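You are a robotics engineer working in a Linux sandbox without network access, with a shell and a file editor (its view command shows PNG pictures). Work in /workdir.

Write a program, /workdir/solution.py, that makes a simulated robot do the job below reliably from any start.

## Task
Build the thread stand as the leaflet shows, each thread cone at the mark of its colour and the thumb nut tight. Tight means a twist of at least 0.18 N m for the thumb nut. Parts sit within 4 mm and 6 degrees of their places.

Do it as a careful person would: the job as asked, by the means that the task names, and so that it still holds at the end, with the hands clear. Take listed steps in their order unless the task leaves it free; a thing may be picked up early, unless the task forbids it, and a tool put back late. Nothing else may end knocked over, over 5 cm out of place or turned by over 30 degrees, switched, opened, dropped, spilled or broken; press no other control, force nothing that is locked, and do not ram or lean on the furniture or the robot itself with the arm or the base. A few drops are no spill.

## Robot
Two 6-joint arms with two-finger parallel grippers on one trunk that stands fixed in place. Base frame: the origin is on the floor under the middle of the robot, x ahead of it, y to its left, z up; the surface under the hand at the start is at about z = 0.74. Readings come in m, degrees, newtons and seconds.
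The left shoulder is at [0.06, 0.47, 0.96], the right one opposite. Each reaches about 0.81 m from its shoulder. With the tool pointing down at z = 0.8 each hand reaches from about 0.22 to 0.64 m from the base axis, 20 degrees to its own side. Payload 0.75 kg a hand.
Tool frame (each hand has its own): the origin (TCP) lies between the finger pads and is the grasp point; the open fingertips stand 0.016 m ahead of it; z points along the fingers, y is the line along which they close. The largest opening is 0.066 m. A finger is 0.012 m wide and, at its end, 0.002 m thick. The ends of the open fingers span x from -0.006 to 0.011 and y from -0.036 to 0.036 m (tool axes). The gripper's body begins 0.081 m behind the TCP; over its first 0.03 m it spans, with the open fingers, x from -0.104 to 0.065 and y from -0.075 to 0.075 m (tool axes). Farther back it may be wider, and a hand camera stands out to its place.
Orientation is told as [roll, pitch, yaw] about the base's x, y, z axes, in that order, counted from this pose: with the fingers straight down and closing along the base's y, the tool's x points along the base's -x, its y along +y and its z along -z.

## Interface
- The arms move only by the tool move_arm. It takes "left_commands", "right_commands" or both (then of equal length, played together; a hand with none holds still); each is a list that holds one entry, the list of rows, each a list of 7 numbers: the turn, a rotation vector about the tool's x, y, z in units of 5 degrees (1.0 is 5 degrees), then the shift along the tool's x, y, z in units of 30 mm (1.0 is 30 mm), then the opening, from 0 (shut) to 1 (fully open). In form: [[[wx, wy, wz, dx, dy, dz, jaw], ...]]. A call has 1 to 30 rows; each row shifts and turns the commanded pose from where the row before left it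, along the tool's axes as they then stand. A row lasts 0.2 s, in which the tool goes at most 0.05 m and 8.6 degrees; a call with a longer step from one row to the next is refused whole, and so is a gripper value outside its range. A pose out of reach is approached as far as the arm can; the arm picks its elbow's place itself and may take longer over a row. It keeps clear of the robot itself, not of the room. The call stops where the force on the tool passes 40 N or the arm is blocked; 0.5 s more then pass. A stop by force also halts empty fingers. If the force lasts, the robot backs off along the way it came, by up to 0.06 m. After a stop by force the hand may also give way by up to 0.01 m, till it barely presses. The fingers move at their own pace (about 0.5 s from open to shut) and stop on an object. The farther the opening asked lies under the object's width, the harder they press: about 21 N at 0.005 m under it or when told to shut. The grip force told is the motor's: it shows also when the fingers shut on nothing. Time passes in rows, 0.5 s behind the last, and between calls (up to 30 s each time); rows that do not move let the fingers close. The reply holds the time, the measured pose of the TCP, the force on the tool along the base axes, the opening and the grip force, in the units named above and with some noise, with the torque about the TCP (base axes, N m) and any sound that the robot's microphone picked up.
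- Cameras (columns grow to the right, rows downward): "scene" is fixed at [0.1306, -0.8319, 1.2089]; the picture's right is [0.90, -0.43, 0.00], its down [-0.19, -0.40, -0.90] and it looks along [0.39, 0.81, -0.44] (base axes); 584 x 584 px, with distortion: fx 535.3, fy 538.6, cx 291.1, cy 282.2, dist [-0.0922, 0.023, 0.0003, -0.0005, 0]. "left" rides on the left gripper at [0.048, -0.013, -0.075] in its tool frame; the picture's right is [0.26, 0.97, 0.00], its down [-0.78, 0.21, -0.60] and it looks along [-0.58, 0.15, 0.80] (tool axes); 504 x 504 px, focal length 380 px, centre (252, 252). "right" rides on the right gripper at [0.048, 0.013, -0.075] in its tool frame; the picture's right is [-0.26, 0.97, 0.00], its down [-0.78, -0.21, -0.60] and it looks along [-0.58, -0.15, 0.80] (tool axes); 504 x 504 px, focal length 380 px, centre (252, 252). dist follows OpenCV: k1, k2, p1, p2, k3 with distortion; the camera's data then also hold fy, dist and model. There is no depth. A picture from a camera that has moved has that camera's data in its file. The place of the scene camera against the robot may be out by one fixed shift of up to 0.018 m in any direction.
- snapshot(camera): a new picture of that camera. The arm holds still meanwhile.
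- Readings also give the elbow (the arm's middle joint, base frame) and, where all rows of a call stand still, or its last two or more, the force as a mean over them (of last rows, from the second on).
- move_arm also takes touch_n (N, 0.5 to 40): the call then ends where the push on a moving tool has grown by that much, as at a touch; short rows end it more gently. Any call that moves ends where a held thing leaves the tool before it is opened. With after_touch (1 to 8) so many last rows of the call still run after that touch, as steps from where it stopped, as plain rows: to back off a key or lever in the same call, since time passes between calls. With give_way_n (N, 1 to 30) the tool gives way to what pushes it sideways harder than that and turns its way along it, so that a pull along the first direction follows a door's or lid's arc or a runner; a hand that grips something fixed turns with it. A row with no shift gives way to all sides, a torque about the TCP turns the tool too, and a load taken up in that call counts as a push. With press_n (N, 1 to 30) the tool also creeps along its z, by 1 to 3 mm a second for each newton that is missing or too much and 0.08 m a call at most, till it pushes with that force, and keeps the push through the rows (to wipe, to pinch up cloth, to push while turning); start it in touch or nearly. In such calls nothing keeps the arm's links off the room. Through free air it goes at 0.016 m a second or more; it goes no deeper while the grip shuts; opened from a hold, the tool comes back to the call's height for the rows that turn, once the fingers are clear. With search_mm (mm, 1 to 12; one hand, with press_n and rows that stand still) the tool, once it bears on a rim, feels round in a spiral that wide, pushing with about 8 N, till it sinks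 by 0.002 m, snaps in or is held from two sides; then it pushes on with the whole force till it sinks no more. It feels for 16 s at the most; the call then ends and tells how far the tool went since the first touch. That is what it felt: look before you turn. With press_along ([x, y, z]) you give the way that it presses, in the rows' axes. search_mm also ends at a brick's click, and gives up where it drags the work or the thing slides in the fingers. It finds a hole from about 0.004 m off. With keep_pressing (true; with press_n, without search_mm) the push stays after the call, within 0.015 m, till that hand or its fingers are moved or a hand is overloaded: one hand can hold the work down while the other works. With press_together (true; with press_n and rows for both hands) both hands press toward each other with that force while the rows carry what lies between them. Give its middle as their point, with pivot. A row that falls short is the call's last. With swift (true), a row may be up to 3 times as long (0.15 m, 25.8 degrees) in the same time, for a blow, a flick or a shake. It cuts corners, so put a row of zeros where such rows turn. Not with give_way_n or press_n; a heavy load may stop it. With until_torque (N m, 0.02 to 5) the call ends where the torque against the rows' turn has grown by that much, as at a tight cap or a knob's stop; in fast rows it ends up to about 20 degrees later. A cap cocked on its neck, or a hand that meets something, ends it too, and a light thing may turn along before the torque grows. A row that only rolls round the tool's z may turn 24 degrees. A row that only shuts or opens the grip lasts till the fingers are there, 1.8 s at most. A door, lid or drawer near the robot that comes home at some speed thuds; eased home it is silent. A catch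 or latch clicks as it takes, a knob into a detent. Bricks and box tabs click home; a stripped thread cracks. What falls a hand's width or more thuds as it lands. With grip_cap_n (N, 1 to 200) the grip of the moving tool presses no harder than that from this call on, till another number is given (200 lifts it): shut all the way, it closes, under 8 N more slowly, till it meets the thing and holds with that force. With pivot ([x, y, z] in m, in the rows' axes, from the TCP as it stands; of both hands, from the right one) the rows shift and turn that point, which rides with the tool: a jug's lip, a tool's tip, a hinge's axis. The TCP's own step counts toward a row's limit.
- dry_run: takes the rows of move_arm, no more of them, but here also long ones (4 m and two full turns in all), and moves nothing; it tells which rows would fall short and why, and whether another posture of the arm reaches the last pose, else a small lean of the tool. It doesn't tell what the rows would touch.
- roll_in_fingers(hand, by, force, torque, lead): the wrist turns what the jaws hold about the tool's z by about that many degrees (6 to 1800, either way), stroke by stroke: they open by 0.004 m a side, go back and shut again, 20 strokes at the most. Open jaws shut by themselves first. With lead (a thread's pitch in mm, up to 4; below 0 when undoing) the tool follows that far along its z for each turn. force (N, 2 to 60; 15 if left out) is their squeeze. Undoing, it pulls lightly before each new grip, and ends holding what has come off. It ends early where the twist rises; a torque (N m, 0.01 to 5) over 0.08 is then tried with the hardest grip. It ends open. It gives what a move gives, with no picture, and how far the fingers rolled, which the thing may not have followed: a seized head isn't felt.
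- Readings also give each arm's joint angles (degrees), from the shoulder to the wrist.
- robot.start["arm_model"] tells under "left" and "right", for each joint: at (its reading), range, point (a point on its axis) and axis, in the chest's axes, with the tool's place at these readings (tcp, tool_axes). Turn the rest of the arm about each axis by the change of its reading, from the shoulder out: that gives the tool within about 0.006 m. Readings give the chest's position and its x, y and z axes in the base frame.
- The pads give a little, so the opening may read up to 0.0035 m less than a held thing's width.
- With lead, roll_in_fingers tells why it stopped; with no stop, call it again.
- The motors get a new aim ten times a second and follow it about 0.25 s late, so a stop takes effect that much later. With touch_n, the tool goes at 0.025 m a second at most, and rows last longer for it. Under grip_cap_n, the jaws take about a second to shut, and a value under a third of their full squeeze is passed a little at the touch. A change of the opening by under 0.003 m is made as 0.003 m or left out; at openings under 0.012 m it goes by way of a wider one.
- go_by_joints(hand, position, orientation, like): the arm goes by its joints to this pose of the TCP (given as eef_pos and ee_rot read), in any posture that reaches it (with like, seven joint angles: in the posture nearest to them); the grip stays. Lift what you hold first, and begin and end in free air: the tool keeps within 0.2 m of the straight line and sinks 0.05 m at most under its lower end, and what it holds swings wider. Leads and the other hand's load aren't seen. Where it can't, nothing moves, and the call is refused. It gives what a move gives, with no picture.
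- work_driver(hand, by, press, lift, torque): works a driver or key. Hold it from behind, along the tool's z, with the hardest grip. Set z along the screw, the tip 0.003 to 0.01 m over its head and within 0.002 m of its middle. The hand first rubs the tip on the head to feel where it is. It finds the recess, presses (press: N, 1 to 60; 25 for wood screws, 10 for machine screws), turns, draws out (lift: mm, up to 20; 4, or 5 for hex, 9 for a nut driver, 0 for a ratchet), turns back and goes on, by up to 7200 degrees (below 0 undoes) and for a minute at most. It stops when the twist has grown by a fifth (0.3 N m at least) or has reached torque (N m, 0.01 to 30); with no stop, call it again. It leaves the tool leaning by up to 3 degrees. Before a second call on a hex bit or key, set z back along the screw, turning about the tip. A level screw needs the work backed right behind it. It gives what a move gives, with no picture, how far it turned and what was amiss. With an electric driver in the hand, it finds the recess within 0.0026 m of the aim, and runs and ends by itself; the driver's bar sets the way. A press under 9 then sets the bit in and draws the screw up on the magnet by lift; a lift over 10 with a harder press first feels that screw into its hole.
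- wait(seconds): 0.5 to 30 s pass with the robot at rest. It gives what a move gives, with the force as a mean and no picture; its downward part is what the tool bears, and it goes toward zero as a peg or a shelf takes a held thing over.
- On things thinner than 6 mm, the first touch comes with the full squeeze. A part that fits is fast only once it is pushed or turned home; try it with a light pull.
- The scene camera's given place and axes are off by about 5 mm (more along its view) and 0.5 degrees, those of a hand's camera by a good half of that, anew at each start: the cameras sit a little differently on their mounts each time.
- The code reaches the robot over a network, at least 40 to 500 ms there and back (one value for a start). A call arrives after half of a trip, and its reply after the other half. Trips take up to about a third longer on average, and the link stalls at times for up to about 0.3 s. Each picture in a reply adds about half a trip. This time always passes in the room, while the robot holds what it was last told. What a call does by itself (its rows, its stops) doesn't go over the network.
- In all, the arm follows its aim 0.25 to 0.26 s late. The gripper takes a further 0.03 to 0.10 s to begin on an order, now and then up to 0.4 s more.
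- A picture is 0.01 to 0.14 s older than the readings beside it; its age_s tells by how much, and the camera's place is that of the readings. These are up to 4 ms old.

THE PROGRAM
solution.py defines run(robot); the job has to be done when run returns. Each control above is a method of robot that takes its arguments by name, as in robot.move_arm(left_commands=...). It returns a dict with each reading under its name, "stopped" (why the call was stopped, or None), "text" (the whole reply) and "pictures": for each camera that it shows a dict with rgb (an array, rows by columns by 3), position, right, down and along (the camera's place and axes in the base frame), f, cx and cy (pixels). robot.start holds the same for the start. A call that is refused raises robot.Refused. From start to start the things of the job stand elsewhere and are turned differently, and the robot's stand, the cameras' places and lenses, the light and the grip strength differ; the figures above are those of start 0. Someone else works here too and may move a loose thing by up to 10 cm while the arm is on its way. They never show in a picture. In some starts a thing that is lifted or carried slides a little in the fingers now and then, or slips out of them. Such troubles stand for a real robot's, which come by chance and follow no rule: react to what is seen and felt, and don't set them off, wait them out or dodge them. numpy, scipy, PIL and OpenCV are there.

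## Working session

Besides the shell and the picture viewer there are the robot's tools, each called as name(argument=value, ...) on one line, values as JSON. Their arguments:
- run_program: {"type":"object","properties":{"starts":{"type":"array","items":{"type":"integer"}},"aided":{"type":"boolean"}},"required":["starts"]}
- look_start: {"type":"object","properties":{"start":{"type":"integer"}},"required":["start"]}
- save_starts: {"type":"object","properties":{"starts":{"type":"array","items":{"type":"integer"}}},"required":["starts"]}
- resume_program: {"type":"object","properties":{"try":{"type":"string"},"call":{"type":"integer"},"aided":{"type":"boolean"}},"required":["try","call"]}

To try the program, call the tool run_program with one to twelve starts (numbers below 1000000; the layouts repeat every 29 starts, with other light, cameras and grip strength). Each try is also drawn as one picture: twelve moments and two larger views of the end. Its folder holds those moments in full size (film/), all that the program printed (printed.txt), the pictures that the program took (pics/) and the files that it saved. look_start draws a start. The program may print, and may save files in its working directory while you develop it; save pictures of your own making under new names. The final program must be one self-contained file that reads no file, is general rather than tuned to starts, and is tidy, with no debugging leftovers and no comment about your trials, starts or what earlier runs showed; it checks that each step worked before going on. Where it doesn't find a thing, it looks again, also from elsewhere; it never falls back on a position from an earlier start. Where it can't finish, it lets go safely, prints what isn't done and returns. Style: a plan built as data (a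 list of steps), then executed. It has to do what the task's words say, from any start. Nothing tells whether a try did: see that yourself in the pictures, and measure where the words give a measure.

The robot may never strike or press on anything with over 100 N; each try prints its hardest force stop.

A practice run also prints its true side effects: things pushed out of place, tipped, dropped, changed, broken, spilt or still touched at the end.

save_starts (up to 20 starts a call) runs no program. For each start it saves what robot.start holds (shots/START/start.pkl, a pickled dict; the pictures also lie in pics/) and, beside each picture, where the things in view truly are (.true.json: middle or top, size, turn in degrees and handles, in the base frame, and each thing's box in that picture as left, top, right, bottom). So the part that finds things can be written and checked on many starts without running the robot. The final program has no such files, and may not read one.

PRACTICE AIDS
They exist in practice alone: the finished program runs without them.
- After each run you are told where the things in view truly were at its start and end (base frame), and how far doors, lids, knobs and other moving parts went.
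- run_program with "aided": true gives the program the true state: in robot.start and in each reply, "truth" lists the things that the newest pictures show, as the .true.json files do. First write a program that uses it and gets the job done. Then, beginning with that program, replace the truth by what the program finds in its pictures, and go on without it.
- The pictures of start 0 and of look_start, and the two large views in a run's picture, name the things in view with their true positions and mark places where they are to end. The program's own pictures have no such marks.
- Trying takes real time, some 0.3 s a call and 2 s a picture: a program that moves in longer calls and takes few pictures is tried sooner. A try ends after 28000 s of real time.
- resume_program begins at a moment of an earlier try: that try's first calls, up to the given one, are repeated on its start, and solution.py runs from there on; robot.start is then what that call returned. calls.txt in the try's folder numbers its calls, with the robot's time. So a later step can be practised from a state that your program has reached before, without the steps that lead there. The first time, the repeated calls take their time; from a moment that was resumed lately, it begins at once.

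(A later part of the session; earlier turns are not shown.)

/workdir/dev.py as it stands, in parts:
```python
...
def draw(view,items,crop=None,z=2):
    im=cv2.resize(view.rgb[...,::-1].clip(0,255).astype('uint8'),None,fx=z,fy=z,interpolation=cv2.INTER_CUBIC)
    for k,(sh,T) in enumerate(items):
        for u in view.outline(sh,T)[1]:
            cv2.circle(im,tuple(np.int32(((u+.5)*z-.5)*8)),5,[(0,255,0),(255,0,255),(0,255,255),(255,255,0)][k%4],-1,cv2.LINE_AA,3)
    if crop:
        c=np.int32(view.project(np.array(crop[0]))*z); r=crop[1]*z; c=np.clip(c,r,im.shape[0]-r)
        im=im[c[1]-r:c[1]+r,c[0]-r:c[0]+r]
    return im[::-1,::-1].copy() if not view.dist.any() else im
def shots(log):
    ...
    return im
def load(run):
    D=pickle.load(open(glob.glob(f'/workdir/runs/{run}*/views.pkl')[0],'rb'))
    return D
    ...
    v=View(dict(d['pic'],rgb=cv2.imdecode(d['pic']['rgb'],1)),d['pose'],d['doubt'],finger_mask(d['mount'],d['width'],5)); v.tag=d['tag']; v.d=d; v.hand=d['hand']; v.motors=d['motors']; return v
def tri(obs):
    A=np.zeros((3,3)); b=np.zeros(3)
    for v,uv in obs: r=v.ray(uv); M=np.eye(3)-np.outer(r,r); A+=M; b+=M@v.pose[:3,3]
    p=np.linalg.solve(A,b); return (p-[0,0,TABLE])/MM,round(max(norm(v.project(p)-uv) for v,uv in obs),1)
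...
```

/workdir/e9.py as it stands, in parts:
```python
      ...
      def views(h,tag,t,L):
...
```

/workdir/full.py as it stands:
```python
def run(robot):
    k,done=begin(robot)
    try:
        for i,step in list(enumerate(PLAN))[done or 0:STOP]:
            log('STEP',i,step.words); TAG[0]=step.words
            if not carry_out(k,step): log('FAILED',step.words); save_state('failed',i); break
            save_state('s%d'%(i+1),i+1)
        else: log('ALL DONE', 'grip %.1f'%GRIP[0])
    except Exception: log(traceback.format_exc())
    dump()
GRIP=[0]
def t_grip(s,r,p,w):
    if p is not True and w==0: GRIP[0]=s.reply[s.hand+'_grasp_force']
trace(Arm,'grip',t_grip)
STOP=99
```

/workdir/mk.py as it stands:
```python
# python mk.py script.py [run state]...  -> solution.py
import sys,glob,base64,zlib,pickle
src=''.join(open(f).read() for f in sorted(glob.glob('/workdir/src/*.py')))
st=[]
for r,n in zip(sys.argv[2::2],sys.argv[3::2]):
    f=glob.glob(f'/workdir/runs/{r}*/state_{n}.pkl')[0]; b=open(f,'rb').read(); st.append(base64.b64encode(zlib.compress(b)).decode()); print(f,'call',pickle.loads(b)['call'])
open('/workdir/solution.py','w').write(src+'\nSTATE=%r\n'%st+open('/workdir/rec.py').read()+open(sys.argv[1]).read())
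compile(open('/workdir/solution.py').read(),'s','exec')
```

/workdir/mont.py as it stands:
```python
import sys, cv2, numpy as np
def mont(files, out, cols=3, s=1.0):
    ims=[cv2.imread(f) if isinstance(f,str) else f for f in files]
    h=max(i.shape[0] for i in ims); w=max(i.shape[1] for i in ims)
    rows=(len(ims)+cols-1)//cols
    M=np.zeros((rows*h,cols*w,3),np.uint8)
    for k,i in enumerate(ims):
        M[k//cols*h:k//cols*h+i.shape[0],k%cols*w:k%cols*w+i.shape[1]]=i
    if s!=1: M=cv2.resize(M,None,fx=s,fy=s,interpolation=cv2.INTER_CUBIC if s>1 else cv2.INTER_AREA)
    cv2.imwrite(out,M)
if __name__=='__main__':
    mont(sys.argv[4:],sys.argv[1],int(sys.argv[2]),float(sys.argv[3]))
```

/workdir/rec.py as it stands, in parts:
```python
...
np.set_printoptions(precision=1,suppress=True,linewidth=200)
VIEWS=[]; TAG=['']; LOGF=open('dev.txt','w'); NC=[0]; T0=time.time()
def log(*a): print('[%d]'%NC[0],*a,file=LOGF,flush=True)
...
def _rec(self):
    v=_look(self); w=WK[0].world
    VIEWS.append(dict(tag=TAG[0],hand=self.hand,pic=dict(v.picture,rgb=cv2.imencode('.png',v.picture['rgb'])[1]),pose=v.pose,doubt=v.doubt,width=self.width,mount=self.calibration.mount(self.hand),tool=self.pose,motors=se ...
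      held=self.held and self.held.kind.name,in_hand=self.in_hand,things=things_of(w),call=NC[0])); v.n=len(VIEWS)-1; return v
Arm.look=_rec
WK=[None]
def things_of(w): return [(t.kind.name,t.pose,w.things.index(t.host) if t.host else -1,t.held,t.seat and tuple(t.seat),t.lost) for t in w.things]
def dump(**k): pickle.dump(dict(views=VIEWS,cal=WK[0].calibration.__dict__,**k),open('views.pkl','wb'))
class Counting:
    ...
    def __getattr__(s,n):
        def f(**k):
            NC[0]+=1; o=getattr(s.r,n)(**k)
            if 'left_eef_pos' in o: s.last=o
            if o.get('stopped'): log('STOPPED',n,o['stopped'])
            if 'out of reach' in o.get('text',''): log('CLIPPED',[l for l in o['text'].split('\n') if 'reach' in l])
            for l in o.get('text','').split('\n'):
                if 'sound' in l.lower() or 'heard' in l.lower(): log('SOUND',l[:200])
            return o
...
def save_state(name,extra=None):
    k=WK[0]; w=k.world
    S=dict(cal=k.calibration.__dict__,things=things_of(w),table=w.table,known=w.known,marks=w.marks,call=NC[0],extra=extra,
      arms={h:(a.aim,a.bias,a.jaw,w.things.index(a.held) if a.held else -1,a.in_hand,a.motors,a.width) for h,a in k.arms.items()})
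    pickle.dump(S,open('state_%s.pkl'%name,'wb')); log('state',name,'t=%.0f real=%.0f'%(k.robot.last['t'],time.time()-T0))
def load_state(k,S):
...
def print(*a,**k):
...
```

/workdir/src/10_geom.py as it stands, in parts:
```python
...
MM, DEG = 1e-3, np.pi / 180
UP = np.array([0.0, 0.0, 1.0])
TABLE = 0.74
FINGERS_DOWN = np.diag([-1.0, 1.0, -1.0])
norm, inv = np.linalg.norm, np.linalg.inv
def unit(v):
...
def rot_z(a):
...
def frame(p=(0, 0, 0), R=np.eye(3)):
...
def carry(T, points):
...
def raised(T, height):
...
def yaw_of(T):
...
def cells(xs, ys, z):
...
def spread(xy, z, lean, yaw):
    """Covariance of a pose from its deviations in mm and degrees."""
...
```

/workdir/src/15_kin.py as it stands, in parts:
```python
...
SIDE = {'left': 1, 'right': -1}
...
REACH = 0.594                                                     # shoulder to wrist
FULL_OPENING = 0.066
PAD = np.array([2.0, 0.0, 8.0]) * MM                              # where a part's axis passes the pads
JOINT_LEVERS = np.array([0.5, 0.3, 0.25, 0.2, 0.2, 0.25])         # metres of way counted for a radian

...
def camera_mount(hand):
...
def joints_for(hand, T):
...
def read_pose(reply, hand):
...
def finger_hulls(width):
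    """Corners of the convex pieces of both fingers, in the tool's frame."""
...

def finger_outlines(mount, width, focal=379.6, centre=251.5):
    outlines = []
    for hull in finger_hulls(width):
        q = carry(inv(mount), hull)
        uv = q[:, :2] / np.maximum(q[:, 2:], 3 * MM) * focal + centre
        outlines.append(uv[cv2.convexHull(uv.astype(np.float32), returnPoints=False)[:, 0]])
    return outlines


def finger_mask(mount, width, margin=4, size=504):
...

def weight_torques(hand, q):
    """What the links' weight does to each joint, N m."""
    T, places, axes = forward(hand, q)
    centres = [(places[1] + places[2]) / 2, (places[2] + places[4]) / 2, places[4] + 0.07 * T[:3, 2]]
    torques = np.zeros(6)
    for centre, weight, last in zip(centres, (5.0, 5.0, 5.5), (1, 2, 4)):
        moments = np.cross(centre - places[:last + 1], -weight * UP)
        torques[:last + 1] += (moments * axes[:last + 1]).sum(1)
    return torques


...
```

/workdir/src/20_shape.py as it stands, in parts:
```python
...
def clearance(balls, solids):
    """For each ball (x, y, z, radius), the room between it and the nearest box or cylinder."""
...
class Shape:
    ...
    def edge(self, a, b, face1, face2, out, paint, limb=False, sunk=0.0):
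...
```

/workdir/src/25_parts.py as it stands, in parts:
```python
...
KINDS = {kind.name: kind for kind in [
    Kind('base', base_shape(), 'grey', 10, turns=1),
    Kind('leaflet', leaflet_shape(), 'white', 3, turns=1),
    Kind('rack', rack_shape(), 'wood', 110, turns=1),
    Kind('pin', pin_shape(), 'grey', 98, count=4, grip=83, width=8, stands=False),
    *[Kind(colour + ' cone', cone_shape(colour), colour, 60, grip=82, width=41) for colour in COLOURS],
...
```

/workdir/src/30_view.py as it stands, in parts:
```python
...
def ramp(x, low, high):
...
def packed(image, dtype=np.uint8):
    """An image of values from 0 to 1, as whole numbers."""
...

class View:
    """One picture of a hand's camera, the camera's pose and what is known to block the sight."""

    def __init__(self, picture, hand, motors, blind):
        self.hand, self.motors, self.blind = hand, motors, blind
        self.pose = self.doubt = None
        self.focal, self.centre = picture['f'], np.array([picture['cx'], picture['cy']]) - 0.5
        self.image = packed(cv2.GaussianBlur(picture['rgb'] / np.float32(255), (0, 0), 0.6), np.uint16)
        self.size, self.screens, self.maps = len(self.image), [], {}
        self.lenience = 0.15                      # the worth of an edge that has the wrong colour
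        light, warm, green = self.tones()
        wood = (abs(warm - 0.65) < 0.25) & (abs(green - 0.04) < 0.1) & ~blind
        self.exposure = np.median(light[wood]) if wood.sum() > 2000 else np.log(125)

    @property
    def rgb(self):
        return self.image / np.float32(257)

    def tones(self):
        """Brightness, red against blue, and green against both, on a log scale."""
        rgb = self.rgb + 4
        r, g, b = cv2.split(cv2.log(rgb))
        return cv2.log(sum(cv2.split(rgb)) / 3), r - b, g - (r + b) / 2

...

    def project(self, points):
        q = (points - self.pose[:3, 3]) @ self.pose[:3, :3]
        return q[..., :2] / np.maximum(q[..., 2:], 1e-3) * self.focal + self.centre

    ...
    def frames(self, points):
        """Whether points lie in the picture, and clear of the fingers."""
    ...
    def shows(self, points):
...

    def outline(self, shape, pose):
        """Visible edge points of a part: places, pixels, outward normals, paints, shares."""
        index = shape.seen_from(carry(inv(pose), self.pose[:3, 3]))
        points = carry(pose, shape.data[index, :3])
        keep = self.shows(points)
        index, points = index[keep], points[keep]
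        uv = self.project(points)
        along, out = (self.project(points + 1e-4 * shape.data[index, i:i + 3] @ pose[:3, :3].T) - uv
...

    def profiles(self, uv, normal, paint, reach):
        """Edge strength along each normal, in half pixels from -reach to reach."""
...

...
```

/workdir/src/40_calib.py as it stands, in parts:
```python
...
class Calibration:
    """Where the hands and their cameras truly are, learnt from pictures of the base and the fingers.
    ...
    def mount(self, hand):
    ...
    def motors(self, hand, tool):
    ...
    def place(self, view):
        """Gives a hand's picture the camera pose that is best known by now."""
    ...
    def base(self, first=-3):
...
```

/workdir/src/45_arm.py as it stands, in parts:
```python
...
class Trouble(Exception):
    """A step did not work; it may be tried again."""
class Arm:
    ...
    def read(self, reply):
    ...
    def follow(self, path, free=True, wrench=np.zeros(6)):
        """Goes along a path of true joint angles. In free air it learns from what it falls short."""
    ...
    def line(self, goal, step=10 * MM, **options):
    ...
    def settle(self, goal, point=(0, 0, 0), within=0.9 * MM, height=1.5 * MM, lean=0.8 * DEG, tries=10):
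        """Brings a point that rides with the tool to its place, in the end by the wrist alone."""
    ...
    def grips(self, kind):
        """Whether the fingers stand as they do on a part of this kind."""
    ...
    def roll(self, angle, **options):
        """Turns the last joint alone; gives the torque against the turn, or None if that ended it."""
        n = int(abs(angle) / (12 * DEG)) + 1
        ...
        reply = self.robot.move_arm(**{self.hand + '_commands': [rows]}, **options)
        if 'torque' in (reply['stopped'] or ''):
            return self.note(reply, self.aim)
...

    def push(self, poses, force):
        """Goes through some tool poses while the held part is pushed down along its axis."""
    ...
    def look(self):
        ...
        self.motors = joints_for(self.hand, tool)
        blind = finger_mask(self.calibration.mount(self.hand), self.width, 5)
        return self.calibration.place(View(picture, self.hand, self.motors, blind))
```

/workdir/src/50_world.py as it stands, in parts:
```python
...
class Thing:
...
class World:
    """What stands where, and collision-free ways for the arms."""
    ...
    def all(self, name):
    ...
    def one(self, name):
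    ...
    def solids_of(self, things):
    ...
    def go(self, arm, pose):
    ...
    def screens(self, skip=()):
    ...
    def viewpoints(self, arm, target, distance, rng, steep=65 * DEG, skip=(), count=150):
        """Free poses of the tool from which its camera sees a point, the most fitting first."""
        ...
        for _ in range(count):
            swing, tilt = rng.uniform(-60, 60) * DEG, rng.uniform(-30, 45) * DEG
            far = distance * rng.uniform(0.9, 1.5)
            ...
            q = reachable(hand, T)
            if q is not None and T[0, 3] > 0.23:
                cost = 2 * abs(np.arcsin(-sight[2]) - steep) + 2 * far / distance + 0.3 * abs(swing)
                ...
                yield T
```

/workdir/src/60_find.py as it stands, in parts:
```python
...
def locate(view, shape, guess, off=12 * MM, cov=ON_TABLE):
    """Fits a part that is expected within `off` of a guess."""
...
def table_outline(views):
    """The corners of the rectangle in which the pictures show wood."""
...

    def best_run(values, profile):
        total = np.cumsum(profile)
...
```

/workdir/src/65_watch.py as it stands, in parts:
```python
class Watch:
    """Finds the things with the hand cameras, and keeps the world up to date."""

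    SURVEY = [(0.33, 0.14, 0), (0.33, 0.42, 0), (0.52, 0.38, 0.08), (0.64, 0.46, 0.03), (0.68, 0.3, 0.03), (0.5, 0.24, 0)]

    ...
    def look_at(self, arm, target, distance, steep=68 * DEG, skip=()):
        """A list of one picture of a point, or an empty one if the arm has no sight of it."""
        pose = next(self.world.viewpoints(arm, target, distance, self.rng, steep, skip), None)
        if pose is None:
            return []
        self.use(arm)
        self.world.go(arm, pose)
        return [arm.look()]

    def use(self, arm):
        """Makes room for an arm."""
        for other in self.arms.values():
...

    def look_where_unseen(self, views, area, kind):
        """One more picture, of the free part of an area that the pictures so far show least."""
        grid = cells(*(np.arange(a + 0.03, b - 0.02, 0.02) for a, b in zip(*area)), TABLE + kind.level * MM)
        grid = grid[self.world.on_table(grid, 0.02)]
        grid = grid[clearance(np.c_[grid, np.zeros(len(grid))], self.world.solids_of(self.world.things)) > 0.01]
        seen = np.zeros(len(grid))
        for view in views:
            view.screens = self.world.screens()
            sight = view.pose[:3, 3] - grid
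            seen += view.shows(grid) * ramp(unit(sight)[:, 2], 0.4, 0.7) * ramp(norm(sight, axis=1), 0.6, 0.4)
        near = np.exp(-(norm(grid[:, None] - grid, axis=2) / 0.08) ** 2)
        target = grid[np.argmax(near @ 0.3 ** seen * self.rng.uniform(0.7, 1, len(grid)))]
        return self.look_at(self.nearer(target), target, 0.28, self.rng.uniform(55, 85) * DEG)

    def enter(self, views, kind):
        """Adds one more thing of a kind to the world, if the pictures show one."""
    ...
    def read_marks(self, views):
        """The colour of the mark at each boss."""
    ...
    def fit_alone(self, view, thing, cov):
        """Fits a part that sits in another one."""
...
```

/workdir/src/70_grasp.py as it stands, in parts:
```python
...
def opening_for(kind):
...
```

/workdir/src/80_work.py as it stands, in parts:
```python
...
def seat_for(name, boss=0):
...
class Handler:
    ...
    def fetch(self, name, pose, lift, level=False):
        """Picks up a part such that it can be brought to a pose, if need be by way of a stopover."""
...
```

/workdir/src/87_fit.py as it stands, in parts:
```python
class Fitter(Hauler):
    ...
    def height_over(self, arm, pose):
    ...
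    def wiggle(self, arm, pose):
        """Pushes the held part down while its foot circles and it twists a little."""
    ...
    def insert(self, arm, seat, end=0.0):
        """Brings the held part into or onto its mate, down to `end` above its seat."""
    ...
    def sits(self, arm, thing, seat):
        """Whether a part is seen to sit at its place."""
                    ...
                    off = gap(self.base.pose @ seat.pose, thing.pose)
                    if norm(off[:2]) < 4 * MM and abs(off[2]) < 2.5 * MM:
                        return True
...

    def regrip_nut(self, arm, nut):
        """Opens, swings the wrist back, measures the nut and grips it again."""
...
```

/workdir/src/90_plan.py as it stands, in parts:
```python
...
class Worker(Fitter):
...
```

```bash
cd /workdir && python - <<'E'
s=open('rec.py').read()
old=s[s.index("    VIEWS.append(dict(tag"):s.index("Arm.look=_rec")]
new='''    pickle.dump(dict(tag=TAG[0],hand=self.hand,f=v.focal,pose=v.pose,doubt=v.doubt,width=self.width,mount=self.calibration.mount(self.hand),tool=self.pose,motors=self.motors,
      held=self.held and self.held.kind.name,in_hand=self.in_hand,things=things_of(w),call=NC[0],table=w.table),VF); VF.flush(); v.n=len(VIEWS); VIEWS.append(0); return v
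'''
s=s.replace(old,new).replace("VIEWS=[];","import resource; VF=open('views.pkl','wb'); VIEWS=[];")
s=s.replace("def dump(**k): pickle.dump(dict(views=VIEWS,cal=WK[0].calibration.__dict__,**k),open('views.pkl','wb'))","def dump(**k): pickle.dump(dict(cal=WK[0].calibration.__dict__,**k),open('end.pkl','wb'))")
s=s.replace("'t=%.0f real=%.0f'%(k.robot.last['t'],time.time()-T0))","'t=%.0f real=%.0f cpu=%.0f mb=%.0f'%(k.robot.last['t'],time.time()-T0,time.process_time(),resource.getrusage(resource.RUSAGE_SELF).ru_maxrss/1e3))")
open('rec.py','w').write(s)
s=open('dev.py').read()
old=s[s.index("def load(run):"):s.index("def tri(obs)")]
new='''import os
def rundir(run): return sorted(d for d in glob.glob(f'/workdir/runs/{run}*') if '_start' not in run or d.endswith(run))[0]
def load(run):
    dr=rundir(run); f=open(dr+'/views.pkl','rb'); D=pickle.load(f)
    if 'views' in D: return D
    V=[D]
    while True:
        try: V.append(pickle.load(f))
        except Exception: break
    P=sorted([p for p in glob.glob(dr+'/pics/*.png') if not os.path.basename(p).startswith('000')],key=lambda p:int(os.path.basename(p).split('_')[0]))
    for d,p in zip(V,P[-len(V):] if len(P)>len(V)+1 else P): d['file']=p
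    E=dr+'/end.pkl' if os.path.exists(dr+'/end.pkl') else max(glob.glob(dr+'/state_*.pkl'),key=os.path.getmtime,default=None)
    return dict(views=V,cal=E and pickle.load(open(E,'rb'))['cal'])
def view_of(d):
    pic=dict(d['pic'],rgb=cv2.imdecode(d['pic']['rgb'],1)) if 'pic' in d else dict(f=d['f'],cx=252,cy=252,rgb=cv2.imread(d['file'])[...,::-1])
    v=View(pic,d['hand'],d['motors'],finger_mask(d['mount'],d['width'],5)); v.pose,v.doubt=d['pose'],d['doubt']; v.tag=d['tag']; v.d=d; return v
'''
s=s.replace(old,new).replace("return im[::-1,::-1].copy() if not view.dist.any() else im","return im[::-1,::-1].copy()")
open('dev.py','w').write(s)
E
cat t21.py; cat > t23.py <<'E'
from dev import *
import resource
D,cal,vs=None,Calibration(),None
D=load('026_start2'); S=pickle.load(open('runs/026_start2/state_s1.pkl','rb')); cal.__dict__.update(S['cal']); print(S['table'])
print([(i,d['call']) for i,d in enumerate(D['views'][:34])])
t=time.time()
vs=[cal.place(view_of(d)) for d in D['views'][:31]]
w=World(); w.table=table_outline(vs[12:24]); print(w.table)
w.things=[Thing(KINDS['base'],S['things'][0][1])]
W=Watch(w,{},cal)
for kind in KINDS.values():
    while kind.stands and len(w.all(kind.name))<kind.count and W.enter(vs,kind): pass
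    print(kind.name,[t.place[:2]/MM for t in w.all(kind.name)],'%.1f'%(time.time()-t))
print('MB',resource.getrusage(resource.RUSAGE_SELF).ru_maxrss/1e3)
p=frame([.2077,.2604,TABLE]); ims=[]
for i,v in enumerate(vs):
    v.screens=w.screens(); n=v.outline(KINDS['holder'].shape,p)[4].sum()
    if v.frames(p[None,:3,3]+[0,0,.03])[0]:
        f=locate(v,KINDS['holder'].shape,p); print(i,'%.0f'%n,f.support,f.count); ims.append(draw(v,[(KINDS['holder'].shape,p)],(p[:3,3],60),2))
mont(ims,'v/a.png',5,1)
E
python t23.py
```

```text
from dev import *
class R: start=pickle.load(open('shots/0/start.pkl','rb'))
def worker(run,name):
    S=pickle.load(open(glob.glob(f'runs/{run}*/state_{name}.pkl')[0],'rb')); k=Worker(R); w=k.world
    k.calibration.__dict__.update(S['cal']); w.table,w.known=S['table'],S['known']
    w.things[:]=[Thing(KINDS[r[0]],r[1],None,r[4] and Seat(*r[4]) if len(r)>4 else None,r[3]) for r in S['things']]; w.marks=S.get('marks',COLOURS)
    for t,r in zip(w.things,S['things']): t.host=w.things[r[2]] if r[2]>=0 else None
    for h,a in k.arms.items(): a.aim,a.bias,a.jaw,i,a.in_hand,a.motors,a.width=S['arms'][h]; a.held=w.things[i] if i>=0 else None
    return k
if __name__=='__main__':
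  for run in ('014_start0','014_start20'):
    k=worker(run,'survey'); t0=time.time(); H=k; legs=H.legs(); G=[H.grips_on_base(w) for w in legs]
    for way,g in zip(legs,G): print(len(way),way[0][:2,3],way[-1][:2,3],{h:np.degrees([np.arccos(-T[2,2]),np.arctan2(-T[1,0],-T[0,0])]) for h,T in g.items()},time.time()-t0)
    def pick(thing,how,tool): print(' park',thing.kind.name,thing.place,how[0],np.degrees(how[1:])); return thing
    def put(thing,spot): print('   to',spot[:2,3],yaw_of(spot)/DEG,time.time()-t0); thing.pose=spot
    k.pick,k.put_down=pick,put; H.clear_way(legs,G)
(array([ 0.202, -0.552]), array([0.746, 0.648]))
[(0, 4), (1, 6), (2, 9), (3, 12), (4, 15), (5, 17), (6, 21), (7, 23), (8, 26), (9, 29), (10, 31), (11, 33), (12, 36), (13, 38), (14, 40), (15, 42), (16, 45), (17, 47), (18, 50), (19, 52), (20, 54), (21, 56), (22, 58), (23, 60), (24, 64), (25, 67), (26, 70), (27, 72), (28, 75), (29, 77), (30, 80), (31, 82), (32, 84), (33, 87)]
(array([ 0.102, -0.552]), array([0.746, 0.648]))
base [array([427.819,  54.79 ])] 1.4
leaflet [array([547.363,  48.716])] 2.9
rack [array([ 492.17 , -275.187])] 9.2
pin [array([ 499.889, -177.968]), array([ 497.133, -212.859]), array([ 494.377, -247.75 ]), array([ 491.621, -282.642])] 9.2
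blue cone [array([404.474, 390.496])] 10.8
orange cone [array([652.051, 326.357])] 12.8
red cone [array([438.019, 291.231])] 15.5
green cone [array([567.569, 450.086])] 16.6
guide arm [array([295.028, -14.646])] 21.4
plate [array([ 364.975, -175.12 ]), array([ 685.962, -254.73 ]), array([ 593.266, -225.13 ]), array([ 321.904, -348.713])] 32.0
holder [array([276.361, 249.935]), array([344.469, 278.698]), array([246.874, 323.854]), array([214.126, 247.822])] 38.8
lower mast [array([ 484.928, -367.377])] 38.8
upper mast [array([ 488.471, -322.517])] 38.8
thumb nut [array([ 426.887, -324.619])] 39.6
MB 521.08
10 27 1.0 25.725002365248915
```

```bash
cd /workdir && cat > t24.py <<'E'
from dev import *
D=load('026_start2'); S=pickle.load(open('runs/026_start2/state_s1.pkl','rb')); cal=Calibration(); cal.__dict__.update(S['cal'])
p=frame([.2077,.2604,TABLE]); p2=frame([.214,.248,TABLE]); ims=[]
for i,d in enumerate(D['views'][:90]):
    v=cal.place(view_of(d))
    if v.frames(p[None,:3,3]+[0,0,.03])[0] and len(ims)<15:
        im=draw(v,[(KINDS['holder'].shape,p)],(p[:3,3],80),2); cv2.putText(im,str(i),(5,15),0,.5,(255,255,255)); ims.append(im)
print(len(ims)); mont(ims,'v/a.png',5,.8)
import json
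for s in range(29):
    xs=[]
    for f in glob.glob(f'shots/{s}/pics/*.true.json'):
        J=json.load(open(f)); J=J if isinstance(J,list) else J.get('things',J)
        xs+=[(round(t.get('middle',t.get('centre',[9]))[0],3),t['name']) for t in J]
    print(s,min(xs),end='; ')
E
python t24.py
```

```text
7
0 (0.252, 'cone holder'); 1 (0.301, 'cone holder'); 2 (0.249, 'cone holder'); 3 (0.209, 'cone holder'); 4 (0.256, 'cone holder'); 5 (0.303, 'cone holder'); 6 (0.224, 'cone holder'); 7 (0.248, 'spool plate'); 8 (0.279, 'cone holder'); 9 (0.265, 'cone holder'); 10 (0.269, 'red thread cone'); 11 (0.311, 'spool plate'); 12 (0.305, 'cone holder'); 13 (0.338, 'spool plate'); 14 (0.323, 'cone holder'); 15 (0.315, 'spool plate'); 16 (0.287, 'spool plate'); 17 (0.258, 'spool plate'); 18 (0.225, 'spool plate'); 19 (0.311, 'spool plate'); 20 (0.398, 'cone holder'); 21 (0.266, 'cone holder'); 22 (0.269, 'spool plate'); 23 (0.324, 'cone holder'); 24 (0.32, 'blue thread cone'); 25 (0.284, 'spool plate'); 26 (0.233, 'cone holder'); 27 (0.272, 'cone holder'); 28 (0.263, 'spool plate'); 
```

View /workdir/v/a.png

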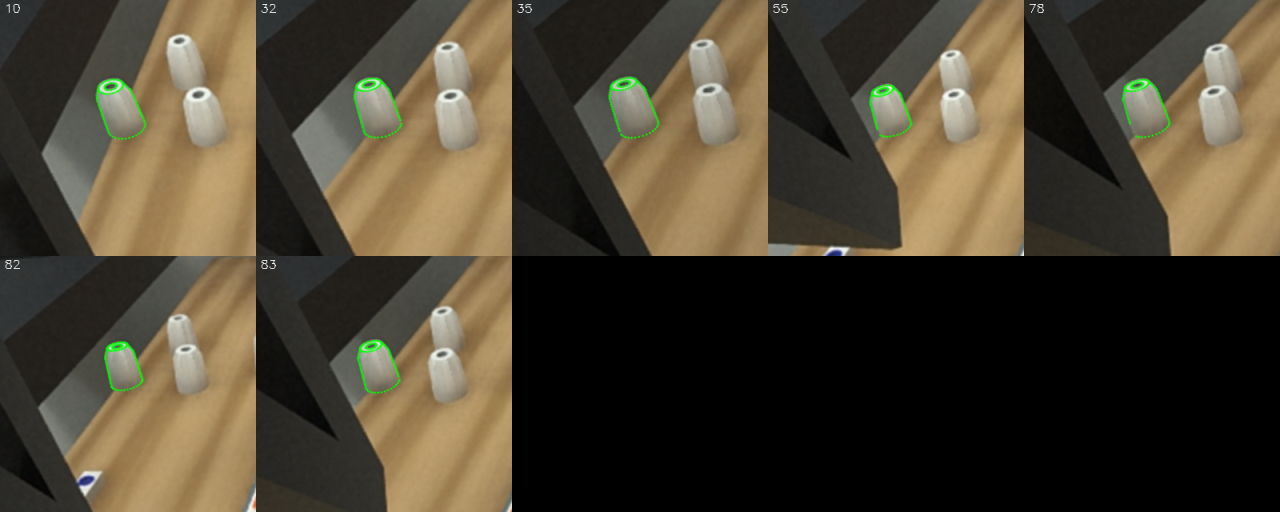

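```bash
cd /workdir && python - <<'E'
s=open('src/30_view.py').read()
geo=s[s.index('    def project(self, points):'):s.index('    def profiles(')]
s=s.replace(geo,'')
head=s[s.index('class View:'):s.index('    @property\n    def rgb')]
new='''class Camera:
    """A hand's camera at some pose, and what is known to block its sight."""

    def __init__(self, pose, blind, screens=()):
        self.pose, self.blind, self.screens = pose, blind, screens
        self.focal, self.centre, self.size = FOCAL, (SIZE - 1) / 2, SIZE

'''+geo.replace('''    def outline(''','''    def covers(self, points):
        """How well it shows points on the table, from 0 to 1."""
        sight = self.pose[:3, 3] - points
        return self.shows(points) * ramp(unit(sight)[:, 2], 0.4, 0.7) * ramp(norm(sight, axis=1), 0.6, 0.4)

    def outline(''')+'''
class View(Camera):
    """A picture, taken at some motor angles."""

    def __init__(self, picture, hand, motors, blind):
        super().__init__(None, blind)
        self.hand, self.motors, self.doubt, self.maps = hand, motors, None, {}
        self.focal, self.centre = picture['f'], np.array([picture['cx'], picture['cy']]) - 0.5
        self.image = packed(cv2.GaussianBlur(picture['rgb'] / np.float32(255), (0, 0), 0.6), np.uint16)
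        self.lenience = 0.15                      # the worth of an edge that has the wrong colour
        light, warm, green = self.tones()
        wood = (abs(warm - 0.65) < 0.25) & (abs(green - 0.04) < 0.1) & ~blind
        self.exposure = np.median(light[wood]) if wood.sum() > 2000 else np.log(125)

'''
s=s.replace(head,new)
s=s.replace("self.focal, self.centre, self.size = FOCAL, (SIZE - 1) / 2, SIZE","self.focal, self.centre = FOCAL, (SIZE - 1) / 2").replace("self.size","SIZE")
open('src/30_view.py','w').write(s)

s=open('src/15_kin.py').read()
old=s[s.index("def finger_outlines("):s.index("def weight_torques")]
new='''def finger_mask(mount, width):
    """The pixels of a hand's picture that its fingers cover, with a margin."""
    mask = np.zeros((SIZE, SIZE), np.uint8)
    for hull in finger_hulls(width):
        q = carry(inv(mount), hull)
        uv = q[:, :2] / np.maximum(q[:, 2:], 3 * MM) * FOCAL + (SIZE - 1) / 2
        cv2.fillConvexPoly(mask, cv2.convexHull(np.int32(np.round(uv))), 1)
    return cv2.dilate(mask, cv2.getStructuringElement(cv2.MORPH_ELLIPSE, (11, 11))) > 0


'''
s=s.replace(old,new).replace("FULL_OPENING = 0.066\n","FULL_OPENING = 0.066\nFOCAL, SIZE = 379.6, 504                                          # of the hands' cameras, in pixels\n")
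open('src/15_kin.py','w').write(s)

s=open('src/45_arm.py').read()
s=s.replace("self.width, 5)","self.width)")
s=s.replace("""        if 'torque' in (reply['stopped'] or ''):""","""        if any(cause in (reply['stopped'] or '') for cause in ('torque', 'left the tool')):""").replace("gives the torque against the turn, or None if that ended it.","gives the torque against the turn, or None if that or a slip ended it.")
open('src/45_arm.py','w').write(s)
s=open('dev.py').read().replace("d['width'],5)","d['width'])"); open('dev.py','w').write(s)

s=open('src/50_world.py').read()
s=s.replace("rng.uniform(-60, 60) * DEG, rng.uniform(-30, 45) * DEG","rng.uniform(-70, 70) * DEG, rng.uniform(-40, 45) * DEG").replace("T[0, 3] > 0.23","T[0, 3] > 0.21")
open('src/50_world.py','w').write(s)

s=open('src/60_find.py').read()
old=s[s.index("    def best_run(values, profile):"):]
new='''    def edge(values, profile, length):
        return values[np.argmax(np.convolve(profile, np.ones(round(length / 0.004)), 'valid'))] - 0.002

    front = edge(xs, wood[:, (abs(ys) > 0.2) & (abs(ys) < 0.5)].sum(1), TABLE_SIZE[0])
    right = edge(ys, wood[(xs > front) & (xs < front + TABLE_SIZE[0])].sum(0), TABLE_SIZE[1])
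    return np.array([front, right]), np.array([front, right]) + TABLE_SIZE

'''
s=s.replace(old,new); open('src/60_find.py','w').write(s)
s=open('src/10_geom.py').read().replace("TABLE = 0.74\n","TABLE, TABLE_SIZE = 0.74, np.array([0.545, 1.2])\n"); open('src/10_geom.py','w').write(s)

s=open('src/65_watch.py').read()
old=s[s.index("    def look_where_unseen("):s.index("    def enter(")]
new='''    def look_where_unseen(self, views, area, kind):
        """One more picture: the one that adds most to what the pictures so far show of an area."""
        world, rng, screens = self.world, self.rng, self.world.screens()
        grid = cells(*(np.arange(a + 0.008, b, 0.02) for a, b in zip(*area)), TABLE + kind.level * MM)
        grid = grid[clearance(np.c_[grid, np.zeros(len(grid))], world.solids_of(world.things)) > 0.005]
        need = 0.1 ** sum(Camera(view.pose, view.blind, screens).covers(grid) for view in views) * np.ones(len(grid))
        options = []
        for target, (hand, arm) in product(rng.choice(grid, 5, p=need / need.sum()), self.arms.items()):
            blind = finger_mask(camera_mount(hand), FULL_OPENING)
            options += [(Camera(pose @ camera_mount(hand), blind, screens).covers(grid) @ need, arm, pose)
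                        for pose in islice(world.viewpoints(arm, target, 0.26, rng, rng.uniform(55, 90) * DEG), 3)]
        return self.look_from(*max(options, key=lambda option: option[0])[1:]) if options else []

'''
s=s.replace(old,new)
old=s[s.index("        pose = next(self.world.viewpoints(arm, target, distance"):s.index("    def use(")]
new='''        pose = next(self.world.viewpoints(arm, target, distance, self.rng, steep, skip), None)
        return [] if pose is None else self.look_from(arm, pose)

    def look_from(self, arm, pose):
        self.use(arm)
        self.world.go(arm, pose)
        return [arm.look()]

'''
s=s.replace(old,new)
s=s.replace("SURVEY = [(0.33, 0.14, 0), (0.33, 0.42, 0),","SURVEY = [(0.33, 0.14, 0), (0.25, 0.26, 0), (0.33, 0.42, 0),")
open('src/65_watch.py','w').write(s)

s=open('src/87_fit.py').read()
old=s[s.index("    def regrip_nut("):]
new='''    def start_nut(self, nut, seat):
        """Sets the nut on the end of its stud, and keeps the hand there."""
        arm = self.fetch(nut.kind.name, self.base.pose @ seat.pose, seat.depth + 0.02, level=True)
        pose = self.insert(arm, seat, self.NUT_CAUGHT)
        self.wiggle(arm, pose)
        nut.pose, nut.held, nut.host, arm.held = raised(pose, self.height_over(arm, pose)), False, self.base, None
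        return arm

    def return_to_nut(self, nut):
        way, grip = min(self.planner.grips(nut, nut.pose, 0.025, product(SIDE, [0.0], [0.0])).items(),
                        key=lambda item: item[1].cost)
        arm = self.arms[way[0]]
        self.watch.look_from(arm, raised(grip.tool, 0.025))
        arm.settle(raised(grip.tool, 0.02), PAD * UP, 2 * MM, 3 * MM, 1.5 * DEG)
        arm.line(raised(grip.tool, 4 * MM), 4 * MM)
        return arm

    def regrip_nut(self, arm, nut):
        """Opens, swings the wrist back, measures the nut and grips it again."""
        arm.grip(opening_for(nut.kind))
        arm.roll(-150 * DEG - arm.aim[5])
        if not self.watch.fit_alone(arm.look(), nut, spread(1.5, 2, 0.5, 0.1)):
            raise Trouble('the thumb nut is not on its stud')
        tool = frame(carry(nut.pose, UP * (nut.kind.grip * MM + PAD[2] + MM)),
                     rot_z(yaw_of(arm.pose @ frame(R=FINGERS_DOWN))) @ FINGERS_DOWN)
        arm.settle(tool, PAD * UP, 1.0 * MM, 1.0 * MM, 1.2 * DEG, 4)
        arm.in_hand = inv(arm.pose) @ nut.pose
        arm.grip(0)
        if not arm.grips(nut.kind):
            raise Trouble('the fingers missed the thumb nut')

    def tighten(self, arm, running):
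        """Turns on in small steps until the twist is ample or the fingers slip; gives the twist."""
        twists = [0.0, 0.0]
        arm.follow([arm.q], free=False)
        while len(twists) < 14 and sorted(twists)[-2] < 1.6 * self.TIGHT:
            twists.append((arm.roll(7 * DEG) or 0) - running)
        arm.roll(arm.motors[5] - arm.aim[5])
        return sorted(twists)[-2]

    def screw_on(self, name):
        """Runs the nut down stroke by stroke, and tightens it."""
        seat, nut = seat_for(name), self.world.one(name)
        arm = self.return_to_nut(nut) if nut.host else self.start_nut(nut, seat)
        running, twist = [], 0.0
        try:
            for _ in range(24):
                self.regrip_nut(arm, nut)
                height = nut.place[2] - (self.base.pose @ seat.pose)[2, 3]
                if height > self.NUT_CAUGHT - 1.5 * MM:
                    arm.push([arm.pose] * 2, [2, 4])
                torque = arm.roll(230 * DEG, until_torque=0.2)
                nut.pose = raised(nut.pose, -0.6 * MM)
                if torque is not None and height > 2 * MM:
                    running.append(torque)
                if height < (4.5 * MM if torque is None else 0.5 * MM):
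                    twist = self.tighten(arm, np.median(running or [0.12]))
                    if twist > 1.15 * self.TIGHT:
                        break
        finally:
            arm.grip(opening_for(nut.kind))
            arm.line(raised(arm.pose, 0.025), 5 * MM, free=False)
            arm.grip(FULL_OPENING)
        if twist < self.TIGHT or not self.sits(arm, nut, seat):
            raise Trouble('the thumb nut is not tight')
        nut.seat = seat
        print(f'The thumb nut took a twist of about {twist:.2f} N m.')
'''
s=s.replace(old,new).replace("abs(off[2]) < 2.5 * MM","abs(off[2]) < 3.2 * MM"); open('src/87_fit.py','w').write(s)
E
python - <<'E'
import pickle,json,glob
print(open(glob.glob('/workdir/shots/3/pics/*scene*.true.json')[0]).read()[:700])
E
grep -n truth e1[5-9].py | head -5 | cut -c1-260
```

```text
{"time_s": 0.0, "things": [{"name": "thread stand base", "centre": [0.394, 0.09, 0.768], "size": [0.3, 0.136, 0.056], "yaw": -87.0, "tilt": 0, "foot_top_z": [0.74, 0.796], "box": [232, 216, 358, 316]}, {"name": "spool pin", "centre": [0.459, -0.105, 0.796], "size": [0.008, 0.008, 0.1], "yaw": -91.0, "tilt": 0, "foot_top_z": [0.746, 0.846]}, {"name": "spool plate", "centre": [0.239, -0.181, 0.744], "size": [0.056, 0.056, 0.009], "yaw": -119.0, "tilt": 0, "foot_top_z": [0.74, 0.749], "box": [352, 365, 377, 390]}, {"name": "cone holder", "centre": [0.209, 0.316, 0.759], "size": [0.029, 0.027, 0.038], "yaw": 127.0, "tilt": 0, "foot_top_z": [0.74, 0.778], "box": [172, 272, 186, 287]}, {"name": "b
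e16.py:9:        for t in r['truth']: log({a:b for a,b in t.items() if a!='box'})
e17.py:2:    return [(t['centre'],t['yaw'],t['tilt']) for t in r.get('truth',[]) if t['name']==n]
e18.py:2:    return [(t['centre'][2],t['yaw'],t['tilt']) for t in r.get('truth',[]) if t['name'] in (n,'thread guide')]
```

```bash
cd /workdir && python - <<'E'
s=open('rec.py').read()
s=s.replace("            if 'left_eef_pos' in o: s.last=o\n","            if 'left_eef_pos' in o: s.last=o\n            if o.get('truth'): check_truth(o['truth'])\n")
s+='''
NAMES={'thread stand base':'base','spool pin':'pin','spool plate':'plate','cone holder':'holder','thread guide':'guide arm','pin block':'rack'}
SAID={}
def check_truth(truth):
    k=WK[0]; w=k.world
    if not w.known: return
    for t in truth:
        n=NAMES.get(t['name'],t['name'].replace('thread ',''))
        if n=='leaflet' or not w.all(n): continue
        c=np.array(t['centre']); D=KINDS[n].shape.data[:,:3]; mid=(D.min(0)+D.max(0))/2
        if n=='pin': mid=UP*.05
        P={x:x.pose for x in w.all(n)}
        for a in k.arms.values():
            if a.held in P: P[a.held]=a.calibration.tool(a.hand,joints_for(a.hand,read_pose(k.robot.last,a.hand)))@a.in_hand
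        x=min(P,key=lambda x:norm(carry(P[x],mid)-c)); d=c-carry(P[x],mid)
        if n=='rack': d[2]=0
        if (norm(d)>(.012 if x.held else .010) or (t['tilt']>8 and not x.held)) and norm(SAID.get(x,np.zeros(3))-d)>.008:
            SAID[x]=d; log('TRUTH',n,'held' if x.held else '',c/MM,'off',d/MM,'tilt',t['tilt'],'yaw',t['yaw'])
'''
open('rec.py','w').write(s)
s=open('full.py').read()
s+="TRIES=3\n"; open('full.py','w').write(s)
E
cat > t23.py <<'E'
from dev import *
import resource
D=load('026_start2'); S=pickle.load(open('runs/026_start2/state_s1.pkl','rb')); cal=Calibration(); cal.__dict__.update(S['cal']); print(S['table'])
vs=[cal.place(view_of(d)) for d in D['views'][:24]]; del D
from t21 import R
k=Worker(R); w=k.world; W=k.watch; w.table=table_outline(vs[12:24]); print(w.table)
w.things=[Thing(KINDS['base'],S['things'][0][1])]
t=time.time()
for kind in KINDS.values():
    while kind.stands and len(w.all(kind.name))<kind.count and W.enter(vs,kind): pass
print(len(w.things),time.time()-t,[x.place[:2]/MM for x in w.all('holder')])
def lf(arm,pose):
    c=Camera(pose@camera_mount(arm.hand),finger_mask(camera_mount(arm.hand),.066),w.screens()); print(arm.hand,pose[:3,3],c.covers(np.array([[.2077,.2604,.765]])),time.time()-t); return [c]
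W.look_from=lf
for i in range(6): vs+=W.look_where_unseen(vs,w.table,KINDS['holder'])
print(W.read_marks(vs[:24]))
E
python t23.py && python mk.py full.py
```

```text
(array([ 0.202, -0.552]), array([0.746, 0.648]))
(array([ 0.202, -0.552]), array([0.747, 0.648]))
23 25.765026092529297 [array([276.36 , 249.935]), array([344.457, 278.682]), array([246.882, 323.843]), array([214.003, 248.011])]
right [ 0.238 -0.403  0.995] [0.] 26.464434146881104
left [0.219 0.429 0.937] [0.] 27.00456190109253
left [0.213 0.29  0.955] [1.] 27.84655737876892
left [0.332 0.513 0.941] [0.] 28.667474031448364
right [ 0.327 -0.261  0.943] [0.] 29.425402641296387
left [0.226 0.079 0.964] [0.] 30.25861620903015
['blue', 'orange', 'red', 'green']
```

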